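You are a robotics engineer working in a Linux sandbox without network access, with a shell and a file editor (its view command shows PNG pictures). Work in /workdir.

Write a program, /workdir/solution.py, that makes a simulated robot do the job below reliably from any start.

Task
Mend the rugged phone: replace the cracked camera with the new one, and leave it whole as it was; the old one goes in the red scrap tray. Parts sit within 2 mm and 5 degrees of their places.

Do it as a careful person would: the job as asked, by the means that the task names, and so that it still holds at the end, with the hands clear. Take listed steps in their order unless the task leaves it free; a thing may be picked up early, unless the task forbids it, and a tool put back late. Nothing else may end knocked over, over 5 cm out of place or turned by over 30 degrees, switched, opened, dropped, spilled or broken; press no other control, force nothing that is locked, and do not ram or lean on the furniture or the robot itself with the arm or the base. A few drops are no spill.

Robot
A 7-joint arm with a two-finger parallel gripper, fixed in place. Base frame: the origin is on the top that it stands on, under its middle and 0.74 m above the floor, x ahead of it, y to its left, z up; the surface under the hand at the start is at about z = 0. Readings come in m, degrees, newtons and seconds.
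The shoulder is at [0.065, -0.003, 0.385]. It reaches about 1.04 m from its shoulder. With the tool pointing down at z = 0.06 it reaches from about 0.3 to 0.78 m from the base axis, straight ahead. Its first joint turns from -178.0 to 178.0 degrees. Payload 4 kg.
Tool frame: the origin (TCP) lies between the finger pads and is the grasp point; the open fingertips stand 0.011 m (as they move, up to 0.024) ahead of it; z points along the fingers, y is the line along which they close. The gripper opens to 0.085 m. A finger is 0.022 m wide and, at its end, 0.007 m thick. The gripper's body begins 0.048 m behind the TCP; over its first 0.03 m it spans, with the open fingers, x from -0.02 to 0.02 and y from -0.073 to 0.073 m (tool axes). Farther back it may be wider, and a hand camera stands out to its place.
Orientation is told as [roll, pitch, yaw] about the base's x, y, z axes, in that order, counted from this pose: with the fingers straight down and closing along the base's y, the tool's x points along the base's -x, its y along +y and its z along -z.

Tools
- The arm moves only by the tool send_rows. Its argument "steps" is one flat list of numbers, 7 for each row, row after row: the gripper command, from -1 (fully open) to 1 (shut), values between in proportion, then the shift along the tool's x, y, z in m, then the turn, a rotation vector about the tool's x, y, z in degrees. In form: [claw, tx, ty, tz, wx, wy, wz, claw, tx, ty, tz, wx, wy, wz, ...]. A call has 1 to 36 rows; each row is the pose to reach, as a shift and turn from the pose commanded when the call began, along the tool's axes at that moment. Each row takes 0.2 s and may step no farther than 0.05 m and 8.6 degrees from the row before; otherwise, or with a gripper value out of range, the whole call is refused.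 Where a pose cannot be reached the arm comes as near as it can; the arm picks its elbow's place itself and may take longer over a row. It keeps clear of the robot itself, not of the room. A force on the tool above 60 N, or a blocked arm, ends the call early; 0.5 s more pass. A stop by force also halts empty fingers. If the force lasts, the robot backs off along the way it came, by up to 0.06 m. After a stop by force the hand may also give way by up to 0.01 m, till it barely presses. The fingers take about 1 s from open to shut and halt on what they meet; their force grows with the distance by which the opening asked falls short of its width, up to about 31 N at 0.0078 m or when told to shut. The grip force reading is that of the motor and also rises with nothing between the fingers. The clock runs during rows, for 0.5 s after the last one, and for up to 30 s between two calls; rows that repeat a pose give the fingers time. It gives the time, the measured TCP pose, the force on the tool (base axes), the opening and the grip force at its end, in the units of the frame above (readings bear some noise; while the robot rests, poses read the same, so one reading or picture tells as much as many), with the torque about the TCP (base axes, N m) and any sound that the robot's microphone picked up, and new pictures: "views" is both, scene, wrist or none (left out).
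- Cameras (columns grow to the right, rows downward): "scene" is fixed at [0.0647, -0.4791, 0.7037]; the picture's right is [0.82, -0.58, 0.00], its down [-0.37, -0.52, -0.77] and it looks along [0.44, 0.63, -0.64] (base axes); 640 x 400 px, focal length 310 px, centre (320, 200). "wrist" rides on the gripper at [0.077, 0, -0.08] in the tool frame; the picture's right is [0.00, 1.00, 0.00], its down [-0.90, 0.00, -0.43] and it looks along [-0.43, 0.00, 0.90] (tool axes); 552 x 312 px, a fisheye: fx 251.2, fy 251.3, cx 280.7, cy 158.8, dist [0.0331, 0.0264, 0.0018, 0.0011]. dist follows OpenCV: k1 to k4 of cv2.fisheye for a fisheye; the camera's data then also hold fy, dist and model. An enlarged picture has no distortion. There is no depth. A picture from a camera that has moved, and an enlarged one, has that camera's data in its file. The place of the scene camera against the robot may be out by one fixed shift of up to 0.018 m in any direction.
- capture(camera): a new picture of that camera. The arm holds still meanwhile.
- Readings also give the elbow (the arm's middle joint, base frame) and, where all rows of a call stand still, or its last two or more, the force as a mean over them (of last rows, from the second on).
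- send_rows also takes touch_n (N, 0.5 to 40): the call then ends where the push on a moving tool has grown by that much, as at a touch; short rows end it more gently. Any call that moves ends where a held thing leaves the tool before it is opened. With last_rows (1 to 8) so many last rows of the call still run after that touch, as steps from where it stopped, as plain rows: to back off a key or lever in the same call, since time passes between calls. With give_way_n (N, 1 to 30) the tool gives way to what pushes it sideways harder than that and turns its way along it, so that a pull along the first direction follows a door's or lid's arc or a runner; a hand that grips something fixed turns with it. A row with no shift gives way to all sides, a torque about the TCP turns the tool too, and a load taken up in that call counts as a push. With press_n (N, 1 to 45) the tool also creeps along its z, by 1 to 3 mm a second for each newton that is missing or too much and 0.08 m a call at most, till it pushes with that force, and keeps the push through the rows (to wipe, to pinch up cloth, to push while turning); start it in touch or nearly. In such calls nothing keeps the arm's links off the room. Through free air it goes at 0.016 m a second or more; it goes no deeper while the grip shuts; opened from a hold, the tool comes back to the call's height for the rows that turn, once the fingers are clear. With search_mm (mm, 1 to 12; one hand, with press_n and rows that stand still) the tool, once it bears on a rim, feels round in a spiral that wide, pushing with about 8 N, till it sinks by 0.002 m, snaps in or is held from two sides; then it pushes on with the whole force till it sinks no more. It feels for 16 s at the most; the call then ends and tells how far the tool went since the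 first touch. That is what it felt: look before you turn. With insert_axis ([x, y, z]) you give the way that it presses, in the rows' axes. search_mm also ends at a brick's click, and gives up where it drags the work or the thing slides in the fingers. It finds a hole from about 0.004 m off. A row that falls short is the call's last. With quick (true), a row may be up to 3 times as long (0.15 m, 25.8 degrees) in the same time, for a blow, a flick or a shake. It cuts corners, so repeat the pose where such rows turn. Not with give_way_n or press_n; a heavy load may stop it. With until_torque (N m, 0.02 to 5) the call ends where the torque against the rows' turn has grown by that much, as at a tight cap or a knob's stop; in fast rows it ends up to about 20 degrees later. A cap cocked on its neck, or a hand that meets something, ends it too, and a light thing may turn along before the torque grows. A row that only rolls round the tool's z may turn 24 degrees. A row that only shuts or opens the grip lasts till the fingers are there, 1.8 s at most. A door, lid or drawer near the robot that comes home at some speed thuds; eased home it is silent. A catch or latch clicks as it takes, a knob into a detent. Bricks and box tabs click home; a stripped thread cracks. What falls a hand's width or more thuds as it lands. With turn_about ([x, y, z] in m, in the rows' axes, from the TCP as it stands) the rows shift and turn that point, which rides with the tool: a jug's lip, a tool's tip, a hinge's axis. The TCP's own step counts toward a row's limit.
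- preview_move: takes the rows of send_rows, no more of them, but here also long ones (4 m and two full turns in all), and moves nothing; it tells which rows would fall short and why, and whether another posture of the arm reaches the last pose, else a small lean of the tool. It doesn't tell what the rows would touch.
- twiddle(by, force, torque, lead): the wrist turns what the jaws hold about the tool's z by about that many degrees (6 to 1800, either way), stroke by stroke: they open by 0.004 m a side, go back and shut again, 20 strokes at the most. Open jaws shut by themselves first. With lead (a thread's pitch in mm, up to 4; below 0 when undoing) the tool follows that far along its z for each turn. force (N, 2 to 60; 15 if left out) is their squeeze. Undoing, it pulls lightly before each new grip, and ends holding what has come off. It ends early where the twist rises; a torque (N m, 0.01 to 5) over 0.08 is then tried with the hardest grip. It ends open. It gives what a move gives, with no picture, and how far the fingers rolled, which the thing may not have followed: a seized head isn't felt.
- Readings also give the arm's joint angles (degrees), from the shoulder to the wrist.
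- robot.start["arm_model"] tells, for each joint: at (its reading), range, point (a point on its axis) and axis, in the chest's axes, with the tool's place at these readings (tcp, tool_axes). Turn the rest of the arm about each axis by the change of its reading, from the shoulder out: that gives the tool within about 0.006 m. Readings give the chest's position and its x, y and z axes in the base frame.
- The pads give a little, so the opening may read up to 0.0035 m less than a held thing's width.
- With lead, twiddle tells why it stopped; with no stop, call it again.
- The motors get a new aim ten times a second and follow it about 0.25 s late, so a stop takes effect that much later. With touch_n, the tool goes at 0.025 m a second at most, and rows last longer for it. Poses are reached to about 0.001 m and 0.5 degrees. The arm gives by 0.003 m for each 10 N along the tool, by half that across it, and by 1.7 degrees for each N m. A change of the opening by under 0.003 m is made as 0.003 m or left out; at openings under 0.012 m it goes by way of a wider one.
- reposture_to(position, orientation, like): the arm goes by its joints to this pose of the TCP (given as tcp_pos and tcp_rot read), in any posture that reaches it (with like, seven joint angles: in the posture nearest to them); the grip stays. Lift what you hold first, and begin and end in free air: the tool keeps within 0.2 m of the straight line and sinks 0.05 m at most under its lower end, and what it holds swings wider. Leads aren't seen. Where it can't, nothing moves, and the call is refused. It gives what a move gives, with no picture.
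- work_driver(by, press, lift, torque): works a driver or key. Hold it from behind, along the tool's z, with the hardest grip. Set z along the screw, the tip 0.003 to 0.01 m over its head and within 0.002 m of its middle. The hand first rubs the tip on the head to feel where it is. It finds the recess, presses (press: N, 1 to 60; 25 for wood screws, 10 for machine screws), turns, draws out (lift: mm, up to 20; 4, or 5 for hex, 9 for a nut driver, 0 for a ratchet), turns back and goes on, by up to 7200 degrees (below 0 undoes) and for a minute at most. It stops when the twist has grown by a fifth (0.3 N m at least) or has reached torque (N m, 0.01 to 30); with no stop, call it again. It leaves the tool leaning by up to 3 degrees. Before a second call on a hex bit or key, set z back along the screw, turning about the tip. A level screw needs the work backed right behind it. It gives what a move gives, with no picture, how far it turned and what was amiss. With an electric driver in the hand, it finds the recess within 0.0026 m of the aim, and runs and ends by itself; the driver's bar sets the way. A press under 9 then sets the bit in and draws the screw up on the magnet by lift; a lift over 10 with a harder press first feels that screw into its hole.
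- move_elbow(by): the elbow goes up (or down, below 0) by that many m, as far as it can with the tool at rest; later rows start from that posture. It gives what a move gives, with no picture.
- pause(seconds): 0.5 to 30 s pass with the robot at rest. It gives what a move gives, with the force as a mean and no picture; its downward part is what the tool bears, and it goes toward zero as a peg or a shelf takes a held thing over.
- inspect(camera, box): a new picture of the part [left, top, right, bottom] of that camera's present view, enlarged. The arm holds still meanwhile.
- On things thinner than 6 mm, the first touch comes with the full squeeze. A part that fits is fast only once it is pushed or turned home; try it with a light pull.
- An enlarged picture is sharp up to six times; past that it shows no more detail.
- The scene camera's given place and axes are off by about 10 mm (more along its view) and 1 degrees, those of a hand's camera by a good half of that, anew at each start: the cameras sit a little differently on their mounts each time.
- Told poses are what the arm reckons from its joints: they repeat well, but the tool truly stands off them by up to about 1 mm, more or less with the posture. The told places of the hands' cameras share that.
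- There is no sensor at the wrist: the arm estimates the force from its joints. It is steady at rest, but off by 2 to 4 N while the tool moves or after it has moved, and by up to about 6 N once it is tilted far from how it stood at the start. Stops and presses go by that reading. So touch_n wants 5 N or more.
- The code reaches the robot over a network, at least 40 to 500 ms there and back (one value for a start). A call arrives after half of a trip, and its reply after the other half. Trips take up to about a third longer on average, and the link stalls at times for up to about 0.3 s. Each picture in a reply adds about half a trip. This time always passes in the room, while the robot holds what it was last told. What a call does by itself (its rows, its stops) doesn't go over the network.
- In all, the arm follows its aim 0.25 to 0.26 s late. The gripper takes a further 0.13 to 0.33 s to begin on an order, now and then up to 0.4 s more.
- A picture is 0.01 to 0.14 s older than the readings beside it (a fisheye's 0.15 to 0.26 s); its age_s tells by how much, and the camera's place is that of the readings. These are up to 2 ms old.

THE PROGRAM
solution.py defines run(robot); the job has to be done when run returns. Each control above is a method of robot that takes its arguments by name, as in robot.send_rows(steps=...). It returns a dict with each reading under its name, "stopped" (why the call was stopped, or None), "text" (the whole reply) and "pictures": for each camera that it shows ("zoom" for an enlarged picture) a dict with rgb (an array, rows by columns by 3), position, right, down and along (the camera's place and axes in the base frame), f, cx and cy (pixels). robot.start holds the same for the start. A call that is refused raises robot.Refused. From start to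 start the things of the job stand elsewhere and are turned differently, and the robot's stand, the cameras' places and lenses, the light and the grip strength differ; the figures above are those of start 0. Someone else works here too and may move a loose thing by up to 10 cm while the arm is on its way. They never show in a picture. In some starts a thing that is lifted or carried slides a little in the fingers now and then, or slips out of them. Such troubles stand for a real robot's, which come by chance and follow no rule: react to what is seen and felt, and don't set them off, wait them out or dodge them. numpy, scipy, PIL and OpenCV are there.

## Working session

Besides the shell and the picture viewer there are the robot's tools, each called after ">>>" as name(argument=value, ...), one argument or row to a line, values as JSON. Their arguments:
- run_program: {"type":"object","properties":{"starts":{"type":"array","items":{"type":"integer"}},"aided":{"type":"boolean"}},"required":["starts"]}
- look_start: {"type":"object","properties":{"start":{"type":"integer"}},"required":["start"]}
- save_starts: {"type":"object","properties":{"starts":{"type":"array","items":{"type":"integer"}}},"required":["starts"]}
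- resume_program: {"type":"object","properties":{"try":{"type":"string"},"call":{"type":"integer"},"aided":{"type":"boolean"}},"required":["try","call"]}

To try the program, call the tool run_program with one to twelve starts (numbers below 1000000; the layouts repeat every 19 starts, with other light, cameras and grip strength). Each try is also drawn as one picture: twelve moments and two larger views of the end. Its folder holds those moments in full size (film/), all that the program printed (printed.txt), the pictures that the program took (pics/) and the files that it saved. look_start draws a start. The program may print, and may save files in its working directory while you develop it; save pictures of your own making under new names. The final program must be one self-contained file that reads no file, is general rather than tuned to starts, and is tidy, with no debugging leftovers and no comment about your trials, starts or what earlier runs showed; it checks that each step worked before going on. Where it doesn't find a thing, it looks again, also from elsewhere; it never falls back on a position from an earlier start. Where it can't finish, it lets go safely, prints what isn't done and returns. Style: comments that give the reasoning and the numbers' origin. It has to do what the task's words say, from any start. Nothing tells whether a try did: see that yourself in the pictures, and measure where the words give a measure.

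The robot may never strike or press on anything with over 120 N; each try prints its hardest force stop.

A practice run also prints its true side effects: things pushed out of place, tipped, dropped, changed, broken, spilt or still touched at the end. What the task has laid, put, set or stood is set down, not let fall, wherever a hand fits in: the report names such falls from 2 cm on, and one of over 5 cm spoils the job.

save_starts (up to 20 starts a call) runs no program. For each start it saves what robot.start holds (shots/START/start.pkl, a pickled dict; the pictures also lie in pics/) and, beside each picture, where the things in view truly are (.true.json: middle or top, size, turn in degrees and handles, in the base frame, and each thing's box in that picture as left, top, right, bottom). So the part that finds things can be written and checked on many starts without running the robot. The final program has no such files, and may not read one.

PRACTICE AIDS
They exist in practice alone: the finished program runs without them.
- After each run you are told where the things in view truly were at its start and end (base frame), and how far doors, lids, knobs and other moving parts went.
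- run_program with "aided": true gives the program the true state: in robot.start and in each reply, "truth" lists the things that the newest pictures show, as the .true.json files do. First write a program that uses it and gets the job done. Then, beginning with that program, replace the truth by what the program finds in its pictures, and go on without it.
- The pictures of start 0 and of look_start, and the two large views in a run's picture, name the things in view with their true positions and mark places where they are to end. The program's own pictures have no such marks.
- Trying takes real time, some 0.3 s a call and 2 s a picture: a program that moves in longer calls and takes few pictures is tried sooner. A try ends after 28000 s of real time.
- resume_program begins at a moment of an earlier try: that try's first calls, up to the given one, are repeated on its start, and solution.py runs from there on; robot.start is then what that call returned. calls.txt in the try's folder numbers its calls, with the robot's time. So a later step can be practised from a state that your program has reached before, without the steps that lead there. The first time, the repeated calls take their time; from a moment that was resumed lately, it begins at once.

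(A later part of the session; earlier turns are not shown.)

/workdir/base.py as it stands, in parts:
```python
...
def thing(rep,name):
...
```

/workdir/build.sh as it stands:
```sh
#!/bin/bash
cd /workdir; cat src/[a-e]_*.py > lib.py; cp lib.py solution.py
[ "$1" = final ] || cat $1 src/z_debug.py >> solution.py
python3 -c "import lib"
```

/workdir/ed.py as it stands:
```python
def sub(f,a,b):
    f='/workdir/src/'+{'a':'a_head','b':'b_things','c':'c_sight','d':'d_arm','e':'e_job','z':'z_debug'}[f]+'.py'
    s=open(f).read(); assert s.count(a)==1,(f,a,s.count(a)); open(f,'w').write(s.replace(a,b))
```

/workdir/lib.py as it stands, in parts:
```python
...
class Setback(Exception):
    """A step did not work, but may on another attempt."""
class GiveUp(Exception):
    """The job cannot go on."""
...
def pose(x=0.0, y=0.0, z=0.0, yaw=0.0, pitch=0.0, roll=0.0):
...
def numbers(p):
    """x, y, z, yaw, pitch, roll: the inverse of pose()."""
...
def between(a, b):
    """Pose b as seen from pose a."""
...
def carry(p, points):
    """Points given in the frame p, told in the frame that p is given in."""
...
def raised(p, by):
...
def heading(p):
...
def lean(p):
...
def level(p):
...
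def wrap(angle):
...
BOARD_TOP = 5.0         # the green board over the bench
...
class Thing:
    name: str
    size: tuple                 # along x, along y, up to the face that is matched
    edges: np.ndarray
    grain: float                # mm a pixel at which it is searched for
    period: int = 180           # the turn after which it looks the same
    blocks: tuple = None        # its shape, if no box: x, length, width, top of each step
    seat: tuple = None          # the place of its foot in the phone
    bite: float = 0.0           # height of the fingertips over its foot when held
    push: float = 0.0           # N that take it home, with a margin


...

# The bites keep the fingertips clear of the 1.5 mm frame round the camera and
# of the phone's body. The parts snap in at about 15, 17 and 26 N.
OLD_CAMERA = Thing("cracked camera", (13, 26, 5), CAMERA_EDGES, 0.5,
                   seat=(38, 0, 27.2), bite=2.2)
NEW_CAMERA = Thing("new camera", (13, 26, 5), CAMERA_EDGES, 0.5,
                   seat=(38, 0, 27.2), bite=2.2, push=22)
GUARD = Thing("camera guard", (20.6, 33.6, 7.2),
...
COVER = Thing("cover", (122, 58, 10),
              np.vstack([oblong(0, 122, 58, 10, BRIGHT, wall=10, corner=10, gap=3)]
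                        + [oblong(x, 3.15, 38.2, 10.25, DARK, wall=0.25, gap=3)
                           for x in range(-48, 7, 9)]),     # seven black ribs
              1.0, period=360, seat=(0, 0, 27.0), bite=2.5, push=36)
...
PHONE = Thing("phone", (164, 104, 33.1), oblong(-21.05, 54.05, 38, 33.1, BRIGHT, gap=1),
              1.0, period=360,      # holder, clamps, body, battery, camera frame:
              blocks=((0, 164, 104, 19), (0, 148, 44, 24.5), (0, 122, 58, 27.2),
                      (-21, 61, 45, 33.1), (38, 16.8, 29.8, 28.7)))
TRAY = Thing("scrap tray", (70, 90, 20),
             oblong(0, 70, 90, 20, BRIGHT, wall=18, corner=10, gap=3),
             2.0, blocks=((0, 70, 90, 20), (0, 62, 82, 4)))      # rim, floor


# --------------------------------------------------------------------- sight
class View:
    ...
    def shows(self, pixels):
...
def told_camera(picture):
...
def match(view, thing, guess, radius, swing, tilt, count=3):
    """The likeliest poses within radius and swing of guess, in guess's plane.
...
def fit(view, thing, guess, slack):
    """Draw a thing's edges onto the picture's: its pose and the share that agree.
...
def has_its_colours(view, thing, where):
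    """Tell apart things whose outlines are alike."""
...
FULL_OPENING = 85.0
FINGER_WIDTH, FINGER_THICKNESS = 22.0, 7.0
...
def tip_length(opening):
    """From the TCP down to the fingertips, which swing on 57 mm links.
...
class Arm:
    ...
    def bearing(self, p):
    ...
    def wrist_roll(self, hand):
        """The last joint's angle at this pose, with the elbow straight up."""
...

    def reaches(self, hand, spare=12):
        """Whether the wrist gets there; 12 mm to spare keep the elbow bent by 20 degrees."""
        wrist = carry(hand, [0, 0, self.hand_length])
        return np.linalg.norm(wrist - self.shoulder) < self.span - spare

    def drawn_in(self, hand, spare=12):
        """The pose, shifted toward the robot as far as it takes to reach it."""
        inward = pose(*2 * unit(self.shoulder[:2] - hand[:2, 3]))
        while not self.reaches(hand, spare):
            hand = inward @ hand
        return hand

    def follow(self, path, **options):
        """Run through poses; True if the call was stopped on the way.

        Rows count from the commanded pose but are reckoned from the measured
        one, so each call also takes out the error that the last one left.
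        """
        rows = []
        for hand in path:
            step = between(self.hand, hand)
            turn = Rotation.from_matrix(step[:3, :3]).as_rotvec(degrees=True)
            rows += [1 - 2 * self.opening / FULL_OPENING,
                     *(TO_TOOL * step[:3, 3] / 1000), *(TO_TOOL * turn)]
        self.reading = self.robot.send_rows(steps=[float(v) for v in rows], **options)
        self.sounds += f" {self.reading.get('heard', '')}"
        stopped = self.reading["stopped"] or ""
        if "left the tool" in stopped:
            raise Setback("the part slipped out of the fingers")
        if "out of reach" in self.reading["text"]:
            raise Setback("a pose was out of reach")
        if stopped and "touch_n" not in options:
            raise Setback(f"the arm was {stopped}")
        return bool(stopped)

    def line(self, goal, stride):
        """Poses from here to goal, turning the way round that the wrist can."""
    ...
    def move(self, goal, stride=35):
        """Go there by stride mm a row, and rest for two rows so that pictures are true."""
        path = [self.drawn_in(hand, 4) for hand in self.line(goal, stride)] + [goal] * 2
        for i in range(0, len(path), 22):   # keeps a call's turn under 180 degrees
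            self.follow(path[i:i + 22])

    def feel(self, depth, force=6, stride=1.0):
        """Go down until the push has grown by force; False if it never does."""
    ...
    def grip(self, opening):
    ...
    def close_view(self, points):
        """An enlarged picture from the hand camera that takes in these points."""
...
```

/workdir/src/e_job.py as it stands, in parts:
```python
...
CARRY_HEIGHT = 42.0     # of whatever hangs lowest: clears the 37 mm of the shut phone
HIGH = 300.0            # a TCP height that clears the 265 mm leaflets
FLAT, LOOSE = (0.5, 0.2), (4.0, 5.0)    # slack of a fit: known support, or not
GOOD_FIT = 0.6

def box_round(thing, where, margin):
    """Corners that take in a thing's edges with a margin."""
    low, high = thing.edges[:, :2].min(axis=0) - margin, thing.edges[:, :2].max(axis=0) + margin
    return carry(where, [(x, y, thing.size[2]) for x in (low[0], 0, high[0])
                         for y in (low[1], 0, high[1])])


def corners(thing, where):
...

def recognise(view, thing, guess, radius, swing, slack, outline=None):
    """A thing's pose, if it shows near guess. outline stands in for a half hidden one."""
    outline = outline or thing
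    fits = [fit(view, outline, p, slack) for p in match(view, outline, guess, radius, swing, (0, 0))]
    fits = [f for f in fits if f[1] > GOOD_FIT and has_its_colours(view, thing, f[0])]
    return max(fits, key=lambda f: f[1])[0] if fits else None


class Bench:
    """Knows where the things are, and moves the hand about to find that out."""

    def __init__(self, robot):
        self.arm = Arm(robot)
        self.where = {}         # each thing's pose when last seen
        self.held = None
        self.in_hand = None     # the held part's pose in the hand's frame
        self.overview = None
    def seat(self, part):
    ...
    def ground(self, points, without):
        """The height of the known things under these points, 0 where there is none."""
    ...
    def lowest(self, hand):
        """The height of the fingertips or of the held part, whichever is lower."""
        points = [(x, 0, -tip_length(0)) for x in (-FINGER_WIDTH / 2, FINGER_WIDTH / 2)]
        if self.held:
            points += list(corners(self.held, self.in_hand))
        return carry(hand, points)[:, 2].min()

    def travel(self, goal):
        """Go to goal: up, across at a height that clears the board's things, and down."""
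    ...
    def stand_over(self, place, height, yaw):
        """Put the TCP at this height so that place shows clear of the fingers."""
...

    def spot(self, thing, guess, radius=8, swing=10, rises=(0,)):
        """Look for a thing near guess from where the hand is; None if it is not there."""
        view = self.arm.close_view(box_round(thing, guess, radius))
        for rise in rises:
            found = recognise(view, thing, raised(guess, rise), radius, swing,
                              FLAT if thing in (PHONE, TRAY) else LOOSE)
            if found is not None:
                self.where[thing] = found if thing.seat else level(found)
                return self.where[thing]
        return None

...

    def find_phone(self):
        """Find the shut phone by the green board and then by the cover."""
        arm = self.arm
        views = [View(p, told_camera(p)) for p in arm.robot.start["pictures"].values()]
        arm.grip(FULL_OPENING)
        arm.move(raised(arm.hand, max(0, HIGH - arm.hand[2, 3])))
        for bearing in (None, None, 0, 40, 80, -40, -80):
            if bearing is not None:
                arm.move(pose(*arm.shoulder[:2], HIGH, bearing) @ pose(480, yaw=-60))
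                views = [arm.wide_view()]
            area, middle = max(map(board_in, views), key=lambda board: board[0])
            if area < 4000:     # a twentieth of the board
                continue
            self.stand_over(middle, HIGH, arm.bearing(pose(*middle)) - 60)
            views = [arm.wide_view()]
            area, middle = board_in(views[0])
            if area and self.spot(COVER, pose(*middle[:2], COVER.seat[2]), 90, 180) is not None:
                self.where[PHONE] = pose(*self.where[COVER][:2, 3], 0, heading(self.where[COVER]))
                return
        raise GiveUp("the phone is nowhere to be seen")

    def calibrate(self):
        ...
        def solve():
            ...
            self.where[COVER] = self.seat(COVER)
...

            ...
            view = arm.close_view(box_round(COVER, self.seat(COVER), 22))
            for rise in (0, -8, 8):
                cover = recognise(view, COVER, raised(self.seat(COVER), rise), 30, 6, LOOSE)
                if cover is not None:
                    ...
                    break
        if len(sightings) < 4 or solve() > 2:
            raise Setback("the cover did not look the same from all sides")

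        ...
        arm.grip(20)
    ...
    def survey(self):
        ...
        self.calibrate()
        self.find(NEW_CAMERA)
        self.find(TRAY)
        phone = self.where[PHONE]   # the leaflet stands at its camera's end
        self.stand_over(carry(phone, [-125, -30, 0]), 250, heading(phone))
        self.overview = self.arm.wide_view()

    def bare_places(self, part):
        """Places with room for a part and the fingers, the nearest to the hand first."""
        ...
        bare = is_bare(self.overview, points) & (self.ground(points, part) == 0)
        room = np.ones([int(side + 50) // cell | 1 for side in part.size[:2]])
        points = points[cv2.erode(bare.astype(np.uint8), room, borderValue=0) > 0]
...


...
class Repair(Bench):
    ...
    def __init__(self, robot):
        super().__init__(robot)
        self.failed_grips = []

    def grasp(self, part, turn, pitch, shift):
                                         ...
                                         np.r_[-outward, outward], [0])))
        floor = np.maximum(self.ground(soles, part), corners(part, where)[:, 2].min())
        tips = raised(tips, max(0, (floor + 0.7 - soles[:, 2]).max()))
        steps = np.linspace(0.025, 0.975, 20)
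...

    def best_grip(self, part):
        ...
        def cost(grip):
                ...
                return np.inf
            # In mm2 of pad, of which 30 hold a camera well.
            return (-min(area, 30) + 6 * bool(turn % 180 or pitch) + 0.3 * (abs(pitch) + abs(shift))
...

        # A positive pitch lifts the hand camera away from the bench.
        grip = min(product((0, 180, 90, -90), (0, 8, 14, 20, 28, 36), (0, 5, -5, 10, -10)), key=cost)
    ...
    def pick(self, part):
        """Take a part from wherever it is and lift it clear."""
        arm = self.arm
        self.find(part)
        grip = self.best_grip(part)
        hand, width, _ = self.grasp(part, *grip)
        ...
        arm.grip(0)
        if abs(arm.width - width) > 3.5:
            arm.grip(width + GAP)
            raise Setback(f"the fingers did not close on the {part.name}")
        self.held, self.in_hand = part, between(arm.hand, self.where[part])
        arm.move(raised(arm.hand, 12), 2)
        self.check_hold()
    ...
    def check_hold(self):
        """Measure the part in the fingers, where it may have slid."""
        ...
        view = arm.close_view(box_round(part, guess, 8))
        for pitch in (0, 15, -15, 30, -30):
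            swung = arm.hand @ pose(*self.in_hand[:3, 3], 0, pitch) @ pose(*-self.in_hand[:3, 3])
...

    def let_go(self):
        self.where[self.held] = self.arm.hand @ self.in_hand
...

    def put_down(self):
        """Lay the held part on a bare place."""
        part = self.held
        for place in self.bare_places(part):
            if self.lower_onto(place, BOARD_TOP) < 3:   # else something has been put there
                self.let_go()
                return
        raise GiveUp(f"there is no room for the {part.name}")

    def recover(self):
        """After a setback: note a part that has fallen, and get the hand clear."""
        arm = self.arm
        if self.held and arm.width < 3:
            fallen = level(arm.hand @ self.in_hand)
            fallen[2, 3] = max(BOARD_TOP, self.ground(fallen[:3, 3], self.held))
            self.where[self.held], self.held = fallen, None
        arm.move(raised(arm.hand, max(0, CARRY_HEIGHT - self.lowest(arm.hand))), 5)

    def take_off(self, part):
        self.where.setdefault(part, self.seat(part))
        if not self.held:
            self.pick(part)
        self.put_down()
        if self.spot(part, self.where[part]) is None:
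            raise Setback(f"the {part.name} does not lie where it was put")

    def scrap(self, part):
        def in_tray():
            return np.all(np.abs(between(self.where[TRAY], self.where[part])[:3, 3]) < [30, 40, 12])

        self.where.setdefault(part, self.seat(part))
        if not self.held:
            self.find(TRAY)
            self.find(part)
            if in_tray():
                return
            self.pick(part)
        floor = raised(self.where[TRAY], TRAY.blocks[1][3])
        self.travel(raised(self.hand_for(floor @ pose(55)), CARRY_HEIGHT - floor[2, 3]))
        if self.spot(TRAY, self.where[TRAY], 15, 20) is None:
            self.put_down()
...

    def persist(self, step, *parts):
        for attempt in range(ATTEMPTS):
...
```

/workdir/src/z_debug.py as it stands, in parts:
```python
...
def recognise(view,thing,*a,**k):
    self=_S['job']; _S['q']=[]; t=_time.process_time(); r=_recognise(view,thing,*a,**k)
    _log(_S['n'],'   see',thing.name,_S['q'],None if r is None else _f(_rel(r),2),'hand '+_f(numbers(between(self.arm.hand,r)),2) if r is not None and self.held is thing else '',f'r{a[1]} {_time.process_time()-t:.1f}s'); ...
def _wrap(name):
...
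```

>>> resume_program(
  try="runs/015_start12",
  call=84,
  aided=true,
)

```text
start 12: the program ran to its end; ended at 335 s after 90 calls; force stops 0; side effects: none; picture: runs/017_start12/film.png
truly, at the start (base frame, m): clamped phone middle [0.516, 0.146, 0.019], turned -139.0 degrees; new camera middle [0.624, 0.182, 0.017], turned -139.0 degrees; camera guard middle [0.541, 0.118, 0.031], turned -139.0 degrees; rugged cover middle [0.516, 0.146, 0.032], turned -139.0 degrees; cracked camera middle [0.541, 0.118, 0.03], turned -139.0 degrees; scrap top [0.429, 0.017, 0.009], turned -139.0 degrees; green job board middle [0.516, 0.146, 0.007], turned -139.0 degrees; red scrap tray middle [0.429, 0.017, 0.015], turned -139.0 degrees
truly, at the end (base frame, m): 
turned None
None 25.9
w 0.0 [0.3, 1.5, 1.0]
[1.2 -0.3 -0.8 0.0 0.2 0.2] 0.0
w 0.0 [-2.2, 1.6, 1.7]
[-1.9 0.1 2.0 0.3 0.0 -0.1] 0.0
w 33.6 [-0.5, 3.0, 2.7]
[0.9 -0.0 -0.3 0.2 0.1 -0.5] 33.6
w 33.6 [-2.0, 1.4, 2.8]
[-0.8 -0.2 1.2 0.2 0.5 -0.3] 33.6
```

```bash
cd /workdir && head -n 24 runs/017_start12/log.txt | cut -c1-180; python3 mont.py 5 320 runs/017_start12/pics/*zoom.png
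```

```text
2 send 22  t 128.2 [37.8 -0.2 71.4 -159.5 -0.1 -0.1] F [-2.3, 1.3, 0.7] w 25.9 j4,7 97.9 -2.3   
3 send 5  t 129.8 [38.1 -0.9 72.2 179.2 -0.1 -0.1] F [-2.3, 0.3, -0.4] w 25.9 j4,7 98.1 -20.8   
4 send 7  t 131.8 [38.1 -0.5 57.2 179.7 -0.1 -0.1] F [-2.0, 1.2, 1.4] w 25.9 j4,7 97.9 -19.6   
5 send 20 {'touch_n': 22} t 135.7 [38.0 0.6 53.6 179.9 0.1 0.1] F [-2.7, 2.2, 3.9] w 25.9 j4,7 97.5 -19.9 stopped in row 17: the force on the tool changed  
PRINT turned None
6 send 13  t 138.9 [37.9 -0.1 71.8 179.9 0.1 0.2] F [-1.0, 1.6, -1.2] w 25.9 j4,7 97.8 -21.0   
PRINT None 25.9
7 send 22  t 143.9 [-162.7 114.1 67.8 -21.6 -0.1 0.4] F [-1.1, 1.3, 1.6] w 25.9 j4,7 83.9 77.8   
8 send 5  t 145.5 [-189.6 131.2 67.3 -0.0 0.0 -0.3] F [-1.5, 1.7, 1.2] w 25.9 j4,7 78.9 91.4   
9 send 6  t 147.3 [-189.8 130.4 30.0 -0.0 0.1 0.1] F [-2.1, -1.1, 0.6] w 25.9 j4,7 79.2 91.2   
10 send 10 {'touch_n': 6} t 150.2 [-189.9 129.8 25.0 -0.0 0.1 -0.0] F [-2.3, 1.4, 0.4] w 25.9 j4,7 79.1 91.1 stopped in row 10: the force on the tool changed  
== let_go
11 send 2  t 151.6 [-189.8 129.9 25.0 -0.0 0.1 -0.0] F [-1.8, 1.6, -0.3] w 33.9 j4,7 79.1 91.1   
12 send 5  t 153.2 [-189.8 129.8 47.0 -0.0 0.1 0.1] F [-2.0, 1.8, -1.3] w 33.9 j4,7 79.5 90.9   
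13 send 2  t 154.1 [-189.8 129.7 46.8 -0.0 0.1 -0.0] F [-2.0, 1.7, -1.4] w 33.9 j4,7 79.5 90.9   
14 send 7  t 156.1 [-207.5 130.4 56.5 0.1 -35.1 0.3] F [-3.0, 0.1, -0.8] w 33.9 j4,7 70.7 62.6   
15 send 12  t 159.2 [-208.2 129.5 27.3 0.1 -34.8 -0.2] F [1.0, 1.7, 0.4] w 33.9 j4,7 69.1 62.7   
16 send 2  t 160.8 [-208.1 129.3 26.9 0.1 -34.8 -0.2] F [0.3, 1.5, 1.0] w 0.0 j4,7 69.1 62.7   
PRINT w 0.0 [0.3, 1.5, 1.0]
17 send 9  t 163.2 [-208.1 130.5 46.2 -0.1 -35.3 0.0] F [-0.1, 0.5, -0.2] w 0.0 j4,7 69.6 63.0   
18 send 15  t 166.8 [-165.4 129.4 44.6 0.1 55.2 0.2] F [-2.7, 1.6, 3.6] w 0.0 j4,7 54.5 127.0   
19 send 30 {'touch_n': 6} t 172.7 [-165.9 129.7 22.8 0.1 55.2 0.2] F [-4.8, 1.9, 4.9] w 0.0 j4,7 52.3 127.8 stopped in row 26: the force on the tool changed  
PRINT [1.2 -0.3 -0.8 0.0 0.2 0.2] 0.0
20 send 2  t 174.2 [-165.8 129.6 22.6 0.1 55.2 0.2] F [-4.4, 1.4, 2.9] w 35.8 j4,7 52.3 127.8   
```

View /workdir/v/a.png

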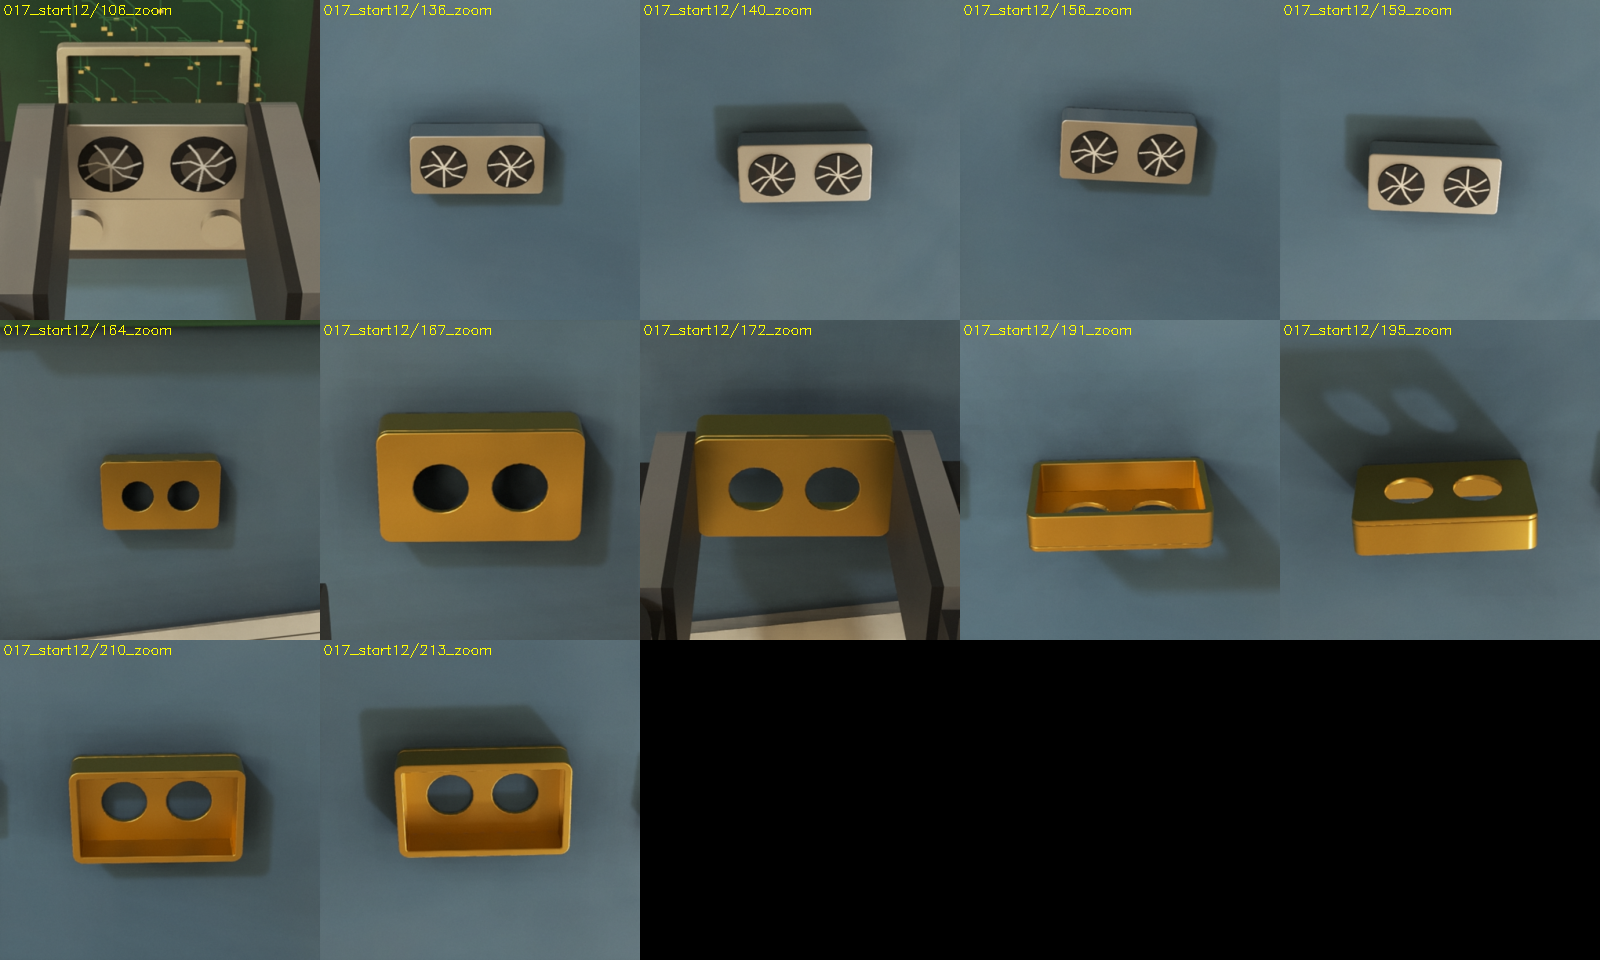

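```bash
cd /workdir && python3 - <<'EOF'
from ed import sub
def cut(f,a,b,new):
    f='/workdir/src/'+f; s=open(f).read(); i=s.index(a); j=s.index(b,i); open(f,'w').write(s[:i]+new+s[j:])
open('ed.py','a').write('''def cut(f,a,b,new):
    f='/workdir/src/'+{'a':'a_head','b':'b_things','c':'c_sight','d':'d_arm','e':'e_job','z':'z_debug'}[f]+'.py'
    s=open(f).read(); i=s.index(a); j=s.index(b,i); open(f,'w').write(s[:i]+new+s[j:])
''')
sub('b','''# The bites keep the fingertips clear of the 1.5 mm frame round the camera and
# of the phone's body. The parts snap in at about 15, 17 and 26 N.''','''# The rounded fingertips ride over whatever is under 2 mm high. So a bite of
# 1.2 mm clears the 1.5 mm frame round a camera, and takes 3.8 mm of the camera.
# The parts snap in at about 15, 17 and 26 N.''')
sub('b',"bite=2.2)","bite=1.2)"); sub('b',"bite=2.2, push=22)","bite=1.2, push=22)")
sub('b',"    edges: np.ndarray\n    grain: float                #","    edges: np.ndarray = None\n    grain: float = None         #")
sub('b',", battery, camera frame:",", battery:"); sub('b',", (38, 16.8, 29.8, 28.7)))","))")
sub('b',"      # rim, floor\n","      # rim, floor\nFOAM = Thing(\"block under the new camera\", (9, 21, 9))\n")
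sub('d','''spare=12):
        """Whether the wrist gets there; 12 mm''','''spare=10):
        """Whether the wrist gets there; 10 mm''')
sub('d',"def drawn_in(self, hand, spare=12)","def drawn_in(self, hand, spare=10)")
sub('d',"self.drawn_in(hand, 4)","self.drawn_in(hand, 3)")
sub('d','''    def follow(''','''    def leaned_out(self, hand):
        """The pose, tipped about the fingertips as far as it takes to reach it."""
        tips = pose(*carry(hand, [0, 0, -tip_length(self.width)]), self.bearing(hand))
        for angle in np.arange(0, 35, 0.5):
            leaning = tips @ pose(pitch=-angle) @ between(tips, hand)
            if self.reaches(leaning):
                return leaning
        raise GiveUp("a place is out of reach")

    def follow(''')
cut('e_job.py',"FLAT, LOOSE =","def box_round",'''FLAT, LOOSE = (0.5, 0.2), (4.0, 10.0)   # slack of a fit: known support, or not
GOOD_FIT, SURE_FIT = 0.62, 0.8          # chance likenesses get about half the edges right
UPRIGHT = (0, 0)
LEANING = (0, 25), (0, 45), (30, 0), (55, 0)    # a fit pulls in from 15 degrees off these


''')
cut('e_job.py',"def recognise(","class Bench",'''def recognise(view, thing, trials, radius, swing):
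    """A thing's pose, if it shows near one of the trials: pairs of a guess and a tilt."""
    best, best_share = None, GOOD_FIT
    for guess, tilt in trials:
        for rough in match(view, thing, guess, radius, swing, tilt):
            found, share = fit(view, thing, rough, LOOSE if thing.seat else FLAT)
            if share > best_share and has_its_colours(view, thing, found):
                # Of two headings that look alike, take the one nearer to the last.
                turns = round(wrap(heading(guess) - heading(found)) / thing.period)
                best, best_share = found @ pose(yaw=turns * thing.period), share
        if best_share > SURE_FIT:
            break
    return best


''')
sub('e','''        points = [(x, 0, -tip_length(0)) for x in (-FINGER_WIDTH / 2, FINGER_WIDTH / 2)]
''','''        depth = tip_length(self.arm.width if self.held else 0)
        points = [(x, 0, -depth) for x in (-FINGER_WIDTH / 2, FINGER_WIDTH / 2)]
''')
cut('e_job.py',"    def spot(","    def find_phone",'''    def spot(self, thing, guess, radius=8, swing=10, thorough=False):
        """Look for a thing near guess from where the hand is; None if it is not there."""
        view = self.arm.close_view(box_round(thing, guess, radius))
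        trials = [(guess, UPRIGHT)]
        if thorough:    # it may lie higher or lower, or have fallen against something
            step = 0.06 * between(view.camera, guess)[2, 3] if thing.seat else BOARD_TOP
            trials += [(raised(level(guess), rise), UPRIGHT) for rise in (step, -step)]
            trials += [(level(guess), tilt) for tilt in LEANING if thing.seat]
        found = recognise(view, thing, trials, radius, swing)
        if found is None:
            return None
        self.where[thing] = found if thing.seat else level(found)
        return self.where[thing]

    def find(self, thing):
        """Measure a thing from close by: where it was last, else wherever a search shows it."""
        phone, last = self.where[PHONE], self.where.get(thing)
        swing = 80 if thing is PHONE else 180   # its label looks the same from both ends

        def close_look(guess, yaw):
            self.stand_over(guess[:3, 3], 80 if max(thing.size) < 50 else 130, yaw)
            return self.spot(thing, guess, 25, swing, thorough=True) is not None

        self.arm.grip(FULL_OPENING)
        fields = [carry(phone, [x, y, 0]) for x in (20, -190) for y in (120, -120)]
        for yaw in heading(phone) + np.array([0, -80, 50]):
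            if last is not None and close_look(last, yaw):
                return
            for x, y, _ in fields if last is None else [last[:3, 3]] + fields:
                field = pose(x, y, 14 if thing.seat else BOARD_TOP * (thing is TRAY),
                             heading(phone if last is None else last))
                self.stand_over(field[:3, 3], 200, yaw)
                rough = self.spot(thing, field, 130, swing, thorough=True)
                if rough is not None and close_look(rough, yaw):
                    return
        raise GiveUp(f"the {thing.name} is nowhere to be seen")

''')
cut('e_job.py',"            for rise in (0, -8, 8):\n                cover","        if len(sightings) < 4",'''            trials = [(raised(self.seat(COVER), rise), UPRIGHT) for rise in (0, -8, 8)]
            cover = recognise(view, COVER, trials, 30, 6)
            if cover is not None:
                sightings.append((told_camera(view.picture), between(view.camera, cover)))
                solve()
''')
sub('e','''        self.find(NEW_CAMERA)
        self.find(TRAY)
''','''        self.find(NEW_CAMERA)
        self.where[FOAM] = raised(level(self.where[NEW_CAMERA]), -FOAM.size[2])
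        self.find(TRAY)
''')
sub('e',"        phone = self.where[PHONE]   # the leaflet stands at its camera's end\n","        phone = self.where[PHONE]\n")
sub('e','''        room = np.ones(''','''        bare &= carry(np.linalg.inv(phone), points)[..., 0] < 90    # the leaflet's side
        room = np.ones(''')
cut('e_job.py',"        floor = np.maximum(","        tips = raised(",'''        floor = np.maximum(self.ground(soles, part), min(corners(part, where)[:, 2].min(), BOARD_TOP))
''')
cut('e_job.py',"            # In mm2 of pad","        # A positive pitch",'''            toward_leaflet = between(self.where[PHONE], hand @ self.arm.stalk)[0, 3]
            return (-min(area, 35)              # mm2 of pad, which the rest is weighed against
                    + 6 * bool(turn or pitch)   # has to be put down and taken anew
                    + 0.3 * (pitch + abs(shift) + max(toward_leaflet - 150, 0))
                    + 2 * (abs(self.arm.wrist_roll(hand)) > 140)
                    + 8 * sum(turn % 180 == t % 180 for t, _, _ in self.failed_grips)
                    + 8 * self.failed_grips.count(grip))

''')
sub('e','''        """Take a part from wherever it is and lift it clear."""
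        arm = self.arm
        self.find(part)
''','''        """Take a part that has just been seen, and lift it clear."""
        arm = self.arm
''')
sub('e',"abs(arm.width - width) > 3.5","abs(arm.width - width) > 2")
sub('e',"        self.held, self.in_hand = part, between(arm.hand, self.where[part])\n","        self.held, self.held_width = part, width\n        self.in_hand = between(arm.hand, self.where[part])\n")
sub('e',"        self.failed_grips = []\n","        self.held_width = None\n        self.failed_grips = []\n")
cut('e_job.py',"        for pitch in (0, 15, -15","    def let_go",'''        foot = pose(*self.in_hand[:3, 3])   # it can swing about the line of closing
        trials = [(arm.hand @ foot @ pose(pitch=pitch) @ between(foot, self.in_hand), UPRIGHT)
                  for pitch in (0, 15, -15, 30, -30)]
        found = recognise(view, outline, trials, 10, 3)
        if found is not None:
            self.in_hand = between(arm.hand, found)
        return found is not None

    def hand_for(self, place):
        return self.arm.leaned_out(place @ np.linalg.inv(self.in_hand))

    def hover(self, place):
        hand = self.hand_for(place)
        self.travel(raised(hand, CARRY_HEIGHT - self.lowest(hand)))

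    def lower_onto(self, place):
        """Bring the held part down till it touches; how far over place that was."""
        arm, hand = self.arm, self.hand_for(place)
        if not arm.follow(arm.line(raised(hand, place[2, 3] + 5 - self.lowest(hand)), 3), touch_n=7):
            if not arm.feel(16):
                raise Setback(f"the {self.held.name} found no support")
        return self.lowest(arm.hand) - place[2, 3]

''')
cut('e_job.py',"    def put_down","    def persist",'''    def put_down(self):
        """Lay the held part on a bare place, and see that it lies there."""
        part = self.held
        for place in self.bare_places(part):
            self.hover(place)
            self.check_hold()
            if self.lower_onto(place) < 3:      # else something has been put there
                self.let_go()
                if self.spot(part, self.where[part]) is None:
                    raise Setback(f"the {part.name} does not lie where it was put")
                return
        raise GiveUp(f"there is no room for the {part.name}")

    def recover(self):
        """After a setback: get the hand clear, and note where a part has fallen."""
        arm = self.arm
        arm.move(raised(arm.hand, max(0, CARRY_HEIGHT - self.lowest(arm.hand))), 5)
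        if self.held and arm.width < self.held_width / 2:
            fallen = level(arm.hand @ self.in_hand)
            fallen[2, 3] = max(BOARD_TOP, self.ground(fallen[:3, 3], self.held))
            self.where[self.held], self.held = fallen, None

    def take_off(self, part):
        self.where.setdefault(part, self.seat(part))
        if not self.held:
            self.find(part)
            self.pick(part)
        self.put_down()

    def scrap(self, part):
        def in_tray():
            self.find(TRAY)
            self.find(part)
            return np.all(np.abs(between(self.where[TRAY], self.where[part])[:3, 3]) < [30, 40, 8])

        self.where.setdefault(part, self.seat(part))
        if not self.held:
            if in_tray():
                return
            self.pick(part)
        floor = pose(*carry(self.where[TRAY], [0, 0, TRAY.blocks[1][3]]), heading(self.where[part]))
        self.hover(floor)
        self.check_hold()
        if self.lower_onto(floor) < 4:
            self.let_go()
        else:
            self.put_down()
        if not in_tray():
            raise Setback(f"the {part.name} is not in the tray")

    def held_true(self):
        """Whether the part sits in the fingers as it must to go into the phone."""
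        seen = self.check_hold()
        x, _, _, yaw, _, _ = numbers(self.in_hand)
        return seen and lean(self.in_hand) < 6 and abs(yaw) < 10 and abs(x) < self.held.size[0] / 2

    def snapped(self):
        return self.arm.sounds.rfind("snap") > self.arm.sounds.rfind("pop")

    def proud(self, part):
        """How far a part that lies in its seat stands over its home."""
        found = self.spot(part, self.where[part])
        off = np.inf if found is None else numbers(between(self.seat(part), found))
        if np.any(np.abs(off) > [1.8, 1.8, 3, 4, 6, 6]):
            raise Setback(f"the {part.name} does not lie in its seat")
        return off[2]

    def fit_in(self, part):
        arm = self.arm
        if not self.held:
            self.find(part)
            self.pick(part)
        if not self.held_true():
            self.put_down()
            self.pick(part)
        # The cover waits beside the phone at first, so that the label shows.
        self.hover(self.seat(part) @ pose(y=-65 if part is COVER else 0))
        if self.spot(PHONE, self.where[PHONE]) is None:
            self.put_down()
            self.find(PHONE)
            raise Setback("the phone is no longer where it was")
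        self.hover(self.seat(part))
        if not self.held_true():
            raise Setback(f"the {part.name} has slid in the fingers")
        arm.sounds = ""
        if abs(self.lower_onto(self.seat(part))) > 3.5:
            raise Setback(f"the {part.name} did not enter its seat")
        # The fingers slide at about 28 N, so a stiffer part is pressed from on top.
        arm.feel(20, part.push if part.push < 26 else 10)
        self.let_go()
        self.proud(part)
        if not self.snapped():
            arm.grip(min(part.size[1] - 14, 25))
            arm.move(arm.leaned_out(self.seat(part) @ pose(z=part.size[2] + tip_length(arm.width) + 5)))
            arm.feel(30, part.push)
            arm.move(raised(arm.hand, 20), 8)
            arm.grip(FULL_OPENING)
            if self.proud(part) > 0.6 and not self.snapped():
                # The seats are keyed, though camera and guard look alike both ways round.
                self.where[part] = self.where[part] @ pose(yaw=part.period)
                raise Setback(f"the {part.name} did not snap home")

''')
sub('z',"if r is not None and self.held is thing","if r is not None and self.held and self.held.name==thing.name")
EOF
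./build.sh
```

```text
(no output)
```

>>> run_program(
  starts=[1,12,14,15,16,17,18,0],
)

```text
start 1: the program ran to its end; ended at 253 s after 172 calls; force stops 0; side effects: none; picture: runs/018_start1/film.png
truly, at the start (base frame, m): clamped phone middle [0.613, 0.258, 0.019], turned -132.0 degrees; new camera middle [0.717, 0.305, 0.017], turned -132.0 degrees; camera guard middle [0.641, 0.232, 0.031], turned -132.0 degrees; rugged cover middle [0.613, 0.258, 0.032], turned -132.0 degrees; scrap top [0.542, 0.12, 0.009], turned -132.0 degrees; red scrap tray middle [0.542, 0.12, 0.015], turned -132.0 degrees; long battery middle [0.448, 0.019, 0.016], turned -135.0 degrees; new screen middle [0.343, 0.018, 0.016], turned -135.0 degrees; parts board middle [0.382, -0.047, 0.007], turned -135.0 degrees; red silicone pad middle [0.447, -0.086, 0.017], turned -135.0 degrees; green job board middle [0.613, 0.258, 0.007], turned -132.0 degrees; blue silicone pad middle [0.279, -0.046, 0.016], turned -135.0 degrees; open handset middle [0.383, -0.15, 0.017], turned -135.0 degrees
truly, at the end (base frame, m): clamped phone middle [0.615, 0.258, 0.019], turned -132.0 degrees; new camera middle [0.643, 0.233, 0.03], turned -132.0 degrees; camera guard middle [0.643, 0.233, 0.031], turned -132.0 degrees; rugged cover middle [0.615, 0.258, 0.032], turned -132.0 degrees; cracked camera middle [0.542, 0.121, 0.012], turned -133.0 degrees; scrap top [0.542, 0.12, 0.009], turned -132.0 degrees; green job board middle [0.614, 0.258, 0.007], turned -132.0 degrees; red scrap tray middle [0.542, 0.12, 0.015], turned -132.0 degrees; leaflet middle [0.849, 0.086, 0.133], turned -131.0 degrees; long battery middle [0.448, 0.019, 0.016], turned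 -135.0 degrees; new screen middle [0.343, 0.018, 0.016], turned -135.0 degrees; red silicone pad middle [0.447, -0.086, 0.017], turned -135.0 degrees; parts board middle [0.382, -0.047, 0.007], turned -135.0 degrees
Done: finding the phone and its parts.
Done: taking off the cover.
Done: taking off the guard.
Done: scrapping the cracked camera.
Done: fitting the new camera.
Done: refitting the guard.
Done: refitting the cover.

start 12: the program ran to its end; ended at 274 s after 183 calls; force stops 0; side effects: none; picture: runs/018_start12/film.png
truly, at the start (base frame, m): clamped phone middle [0.516, 0.146, 0.019], turned -139.0 degrees; new camera middle [0.624, 0.182, 0.017], turned -139.0 degrees; camera guard middle [0.541, 0.118, 0.031], turned -139.0 degrees; rugged cover middle [0.516, 0.146, 0.032], turned -139.0 degrees; cracked camera middle [0.541, 0.118, 0.03], turned -139.0 degrees; scrap top [0.429, 0.017, 0.009], turned -139.0 degrees; green job board middle [0.516, 0.146, 0.007], turned -139.0 degrees; red scrap tray middle [0.429, 0.017, 0.015], turned -139.0 degrees
truly, at the end (base frame, m): clamped phone middle [0.516, 0.146, 0.019], turned -139.0 degrees; new camera middle [0.542, 0.118, 0.03], turned -139.0 degrees; camera guard middle [0.542, 0.118, 0.031], turned -138.0 degrees; rugged cover middle [0.516, 0.146, 0.032], turned -139.0 degrees; cracked camera middle [0.43, 0.018, 0.012], turned -139.0 degrees; scrap top [0.43, 0.017, 0.009], turned -139.0 degrees; green job board middle [0.516, 0.146, 0.007], turned -139.0 degrees; red scrap tray middle [0.43, 0.017, 0.015], turned -139.0 degrees; leaflet middle [0.737, -0.028, 0.133], turned -131.0 degrees; long battery middle [0.342, -0.087, 0.016], turned -135.0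 degrees; new screen middle [0.237, -0.088, 0.016], turned -135.0 degrees; red silicone pad middle [0.341, -0.192, 0.017], turned -135.0 degrees; parts board middle [0.276, -0.153, 0.007], turned -135.0 degrees
Done: finding the phone and its parts.
Done: taking off the cover.
Done: taking off the guard.
Done: scrapping the cracked camera.
Done: fitting the new camera.
Done: refitting the guard.
Once more, since the cover is no longer where it was.
Done: refitting the cover.

start 14: the program ran to its end; ended at 248 s after 166 calls; force stops 0; side effects: none; picture: runs/018_start14/film.png
truly, at the start (base frame, m): clamped phone middle [0.601, -0.238, 0.019], turned -178.0 degrees; new camera middle [0.707, -0.28, 0.017], turned -178.0 degrees; camera guard middle [0.602, -0.276, 0.031], turned -178.0 degrees; rugged cover middle [0.601, -0.238, 0.032], turned -178.0 degrees; cracked camera middle [0.602, -0.276, 0.03], turned -178.0 degrees; scrap top [0.745, -0.187, 0.009], turned 16.0 degrees; green job board middle [0.601, -0.238, 0.007], turned -178.0 degrees; red scrap tray middle [0.745, -0.187, 0.015], turned 16.0 degrees
truly, at the end (base frame, m): clamped phone middle [0.602, -0.239, 0.019], turned -178.0 degrees; new camera middle [0.603, -0.276, 0.03], turned -178.0 degrees; camera guard middle [0.603, -0.277, 0.031], turned -178.0 degrees; rugged cover middle [0.602, -0.239, 0.032], turned -178.0 degrees; cracked camera middle [0.746, -0.187, 0.012], turned -179.0 degrees; scrap top [0.746, -0.187, 0.009], turned 16.0 degrees; green job board middle [0.601, -0.238, 0.007], turned -178.0 degrees; red scrap tray middle [0.746, -0.187, 0.015], turned 16.0 degrees; leaflet middle [0.553, -0.511, 0.133], turned -178.0 degrees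; long battery middle [0.28, -0.253, 0.016], turned 180.0 degrees; new screen middle [0.205, -0.18, 0.016], turned 180.0 degrees; red silicone pad middle [0.205, -0.327, 0.017], turned 180.0 degrees
Done: finding the phone and its parts.
Done: taking off the cover.
Done: taking off the guard.
Done: scrapping the cracked camera.
Done: fitting the new camera.
Done: refitting the guard.
Done: refitting the cover.

start 15: the program ran to its end; ended at 303 s after 172 calls; force stops 0; side effects: none; picture: runs/018_start15/film.png
truly, at the start (base frame, m): clamped phone middle [0.614, 0.247, 0.019], turned -143.0 degrees; new camera middle [0.725, 0.273, 0.017], turned -143.0 degrees; camera guard middle [0.637, 0.216, 0.031], turned -143.0 degrees; rugged cover middle [0.614, 0.247, 0.032], turned -143.0 degrees; scrap top [0.518, 0.125, 0.009], turned -143.0 degrees; red scrap tray middle [0.518, 0.125, 0.015], turned -143.0 degrees; green job board middle [0.614, 0.247, 0.007], turned -143.0 degrees; long battery middle [0.448, 0.019, 0.016], turned -135.0 degrees; new screen middle [0.343, 0.018, 0.016], turned -135.0 degrees; leaflet middle [0.833, 0.092, 0.133], turned -138.0 degrees; red silicone pad middle [0.447, -0.086, 0.017], turned -135.0 degrees; parts board middle [0.382, -0.047, 0.007], turned -135.0 degrees; blue silicone pad middle [0.279, -0.046, 0.016], turned -135.0 degrees
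truly, at the end (base frame, m): clamped phone middle [0.615, 0.247, 0.019], turned -143.0 degrees; new camera middle [0.638, 0.217, 0.03], turned -144.0 degrees; camera guard middle [0.638, 0.217, 0.031], turned -143.0 degrees; rugged cover middle [0.615, 0.247, 0.032], turned -143.0 degrees; cracked camera middle [0.518, 0.125, 0.012], turned -144.0 degrees; scrap top [0.518, 0.125, 0.009], turned -143.0 degrees; green job board middle [0.615, 0.247, 0.007], turned -143.0 degrees; red scrap tray middle [0.518, 0.125, 0.015], turned -143.0 degrees; leaflet middle [0.833, 0.092, 0.133], turned -138.0 degrees; long battery middle [0.448, 0.019, 0.016], turned -135.0 degrees; new screen middle [0.343, 0.018, 0.016], turned -135.0 degrees; red silicone pad middle [0.447, -0.086, 0.017], turned -135.0 degrees; parts board middle [0.382, -0.047, 0.007], turned -135.0 degrees
Done: finding the phone and its parts.
Done: taking off the cover.
Done: taking off the guard.
Done: scrapping the cracked camera.
Done: fitting the new camera.
Done: refitting the guard.
Done: refitting the cover.

start 16: the program ran to its end; ended at 258 s after 167 calls; force stops 0; side effects: none; picture: runs/018_start16/film.png
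truly, at the start (base frame, m): clamped phone middle [0.565, 0.238, 0.019], turned -133.0 degrees; new camera middle [0.669, 0.285, 0.017], turned -133.0 degrees; camera guard middle [0.593, 0.212, 0.031], turned -133.0 degrees; rugged cover middle [0.565, 0.238, 0.032], turned -133.0 degrees; cracked camera middle [0.593, 0.212, 0.03], turned -133.0 degrees; scrap top [0.493, 0.1, 0.009], turned -133.0 degrees; leaflet middle [0.734, 0.046, 0.133], turned -135.0 degrees; red scrap tray middle [0.493, 0.1, 0.015], turned -133.0 degrees; long battery middle [0.377, 0.019, 0.016], turned -135.0 degrees; red silicone pad middle [0.376, -0.086, 0.017], turned -135.0 degrees; green job board middle [0.565, 0.238, 0.007], turned -133.0 degrees; parts board middle [0.311, -0.047, 0.007], turned -135.0 degrees; new screen middle [0.272, 0.018, 0.016], turned -135.0 degrees; open handset middle [0.313, -0.15, 0.017], turned -135.0 degrees
truly, at the end (base frame, m): clamped phone middle [0.566, 0.238, 0.019], turned -133.0 degrees; new camera middle [0.594, 0.213, 0.03], turned -132.0 degrees; camera guard middle [0.594, 0.213, 0.031], turned -133.0 degrees; rugged cover middle [0.566, 0.238, 0.032], turned -132.0 degrees; cracked camera middle [0.494, 0.1, 0.012], turned -132.0 degrees; scrap top [0.494, 0.101, 0.009], turned -133.0 degrees; green job board middle [0.566, 0.238, 0.007], turned -133.0 degrees; red scrap tray middle [0.494, 0.101, 0.015], turned -133.0 degrees; leaflet middle [0.734, 0.046, 0.133], turned -135.0 degrees; long battery middle [0.377, 0.019, 0.016], turned -135.0 degrees; new screen middle [0.272, 0.018, 0.016], turned -135.0 degrees; red silicone pad middle [0.376, -0.086, 0.017], turned -135.0 degrees; parts board middle [0.311, -0.047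, 0.007], turned -135.0 degrees
Done: finding the phone and its parts.
Done: taking off the cover.
Done: taking off the guard.
Done: scrapping the cracked camera.
Done: fitting the new camera.
Done: refitting the guard.
Done: refitting the cover.

start 17: the program ran to its end; ended at 274 s after 172 calls; force stops 0; side effects: none; picture: runs/018_start17/film.png
truly, at the start (base frame, m): clamped phone middle [0.586, 0.235, 0.019], turned -117.0 degrees; new camera middle [0.674, 0.308, 0.017], turned -117.0 degrees; camera guard middle [0.619, 0.218, 0.031], turned -117.0 degrees; rugged cover middle [0.586, 0.235, 0.032], turned -117.0 degrees; cracked camera middle [0.619, 0.218, 0.03], turned -117.0 degrees; scrap top [0.553, 0.083, 0.009], turned -117.0 degrees; red scrap tray middle [0.553, 0.083, 0.015], turned -117.0 degrees; green job board middle [0.586, 0.235, 0.007], turned -117.0 degrees; long battery middle [0.412, -0.016, 0.016], turned -135.0 degrees; leaflet middle [0.787, 0.021, 0.133], turned -129.0 degrees; new screen middle [0.308, -0.018, 0.016], turned -135.0 degrees; red silicone pad middle [0.412, -0.122, 0.017], turned -135.0 degrees; parts board middle [0.346, -0.082, 0.007], turned -135.0 degrees; blue silicone pad middle [0.244, -0.081, 0.016], turned -135.0 degrees; open handset middle [0.348, -0.185, 0.017], turned -135.0 degrees
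truly, at the end (base frame, m): clamped phone middle [0.587, 0.236, 0.019], turned -117.0 degrees; new camera middle [0.621, 0.218, 0.03], turned -117.0 degrees; camera guard middle [0.621, 0.218, 0.031], turned -117.0 degrees; rugged cover middle [0.587, 0.236, 0.032], turned -117.0 degrees; cracked camera middle [0.553, 0.084, 0.012], turned -117.0 degrees; scrap top [0.553, 0.084, 0.009], turned -117.0 degrees; green job board middle [0.586, 0.235, 0.007], turned -117.0 degrees; red scrap tray middle [0.553, 0.084, 0.015], turned -117.0 degrees; leaflet middle [0.787, 0.021, 0.133], turned -129.0 degrees; long battery middle [0.412, -0.016, 0.016], turned -135.0 degrees; new screen middle [0.308, -0.018, 0.016], turned -135.0 degrees; red silicone pad middle [0.412, -0.122, 0.017], turned -135.0 degrees; parts board middle [0.346, -0.082, 0.007], turned -135.0 degrees
Done: finding the phone and its parts.
Done: taking off the cover.
Done: taking off the guard.
Done: scrapping the cracked camera.
Done: fitting the new camera.
Done: refitting the guard.
Done: refitting the cover.

start 18: the program ran to its end; ended at 255 s after 176 calls; force stops 0; side effects: none; picture: runs/018_start18/film.png
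truly, at the start (base frame, m): clamped phone middle [0.293, 0.557, 0.019], turned -84.0 degrees; new camera middle [0.327, 0.666, 0.017], turned -84.0 degrees; camera guard middle [0.33, 0.561, 0.031], turned -84.0 degrees; rugged cover middle [0.293, 0.557, 0.032], turned -84.0 degrees; cracked camera middle [0.33, 0.561, 0.03], turned -84.0 degrees; scrap top [0.347, 0.412, 0.009], turned -84.0 degrees; green job board middle [0.293, 0.557, 0.007], turned -84.0 degrees; red scrap tray middle [0.347, 0.412, 0.015], turned -84.0 degrees; long battery middle [0.303, 0.23, 0.016], turned -90.0 degrees
truly, at the end (base frame, m): clamped phone middle [0.293, 0.558, 0.019], turned -84.0 degrees; new camera middle [0.331, 0.562, 0.03], turned -84.0 degrees; camera guard middle [0.331, 0.562, 0.031], turned -84.0 degrees; rugged cover middle [0.293, 0.558, 0.032], turned -84.0 degrees; cracked camera middle [0.348, 0.413, 0.012], turned -84.0 degrees; scrap top [0.348, 0.412, 0.009], turned -84.0 degrees; green job board middle [0.293, 0.557, 0.007], turned -84.0 degrees; red scrap tray middle [0.348, 0.412, 0.015], turned -84.0 degrees; leaflet middle [0.546, 0.497, 0.133], turned -85.0 degrees; long battery middle [0.303, 0.23, 0.016], turned -90.0 degrees; new screen middle [0.23, 0.155, 0.016], turned -90.0 degrees; red silicone pad middle [0.377, 0.155, 0.017], turned -90.0 degrees
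Done: finding the phone and its parts.
Done: taking off the cover.
Done: taking off the guard.
Done: scrapping the cracked camera.
Done: fitting the new camera.
Done: refitting the guard.
Done: refitting the cover.

start 0: the program ran to its end; ended at 301 s after 172 calls; force stops 0; side effects: none; picture: runs/018_start0/film.png
truly, at the start (base frame, m): clamped phone middle [0.592, 0.258, 0.019], turned -138.0 degrees; new camera middle [0.701, 0.295, 0.017], turned -138.0 degrees; rugged cover middle [0.592, 0.258, 0.032], turned -138.0 degrees; scrap top [0.507, 0.128, 0.009], turned -138.0 degrees; green job board middle [0.592, 0.258, 0.007], turned -138.0 degrees
truly, at the end (base frame, m): clamped phone middle [0.594, 0.259, 0.019], turned -138.0 degrees; new camera middle [0.619, 0.231, 0.03], turned -138.0 degrees; camera guard middle [0.619, 0.231, 0.031], turned -139.0 degrees; rugged cover middle [0.594, 0.259, 0.032], turned -138.0 degrees; cracked camera middle [0.509, 0.129, 0.012], turned -138.0 degrees; scrap top [0.508, 0.129, 0.009], turned -138.0 degrees; green job board middle [0.593, 0.259, 0.007], turned -138.0 degrees; red scrap tray middle [0.508, 0.129, 0.015], turned -138.0 degrees; leaflet middle [0.848, 0.152, 0.133], turned -139.0 degrees; long battery middle [0.448, 0.019, 0.016], turned -135.0 degrees; new screen middle [0.343, 0.018, 0.016], turned -135.0 degrees; red silicone pad middle [0.447, -0.086, 0.017], turned -135.0 degrees; parts board middle [0.382, -0.047, 0.007], turned -135.0 degrees
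Done: finding the phone and its parts.
Done: taking off the cover.
Done: taking off the guard.
Done: scrapping the cracked camera.
Done: fitting the new camera.
Done: refitting the guard.
Done: refitting the cover.
```

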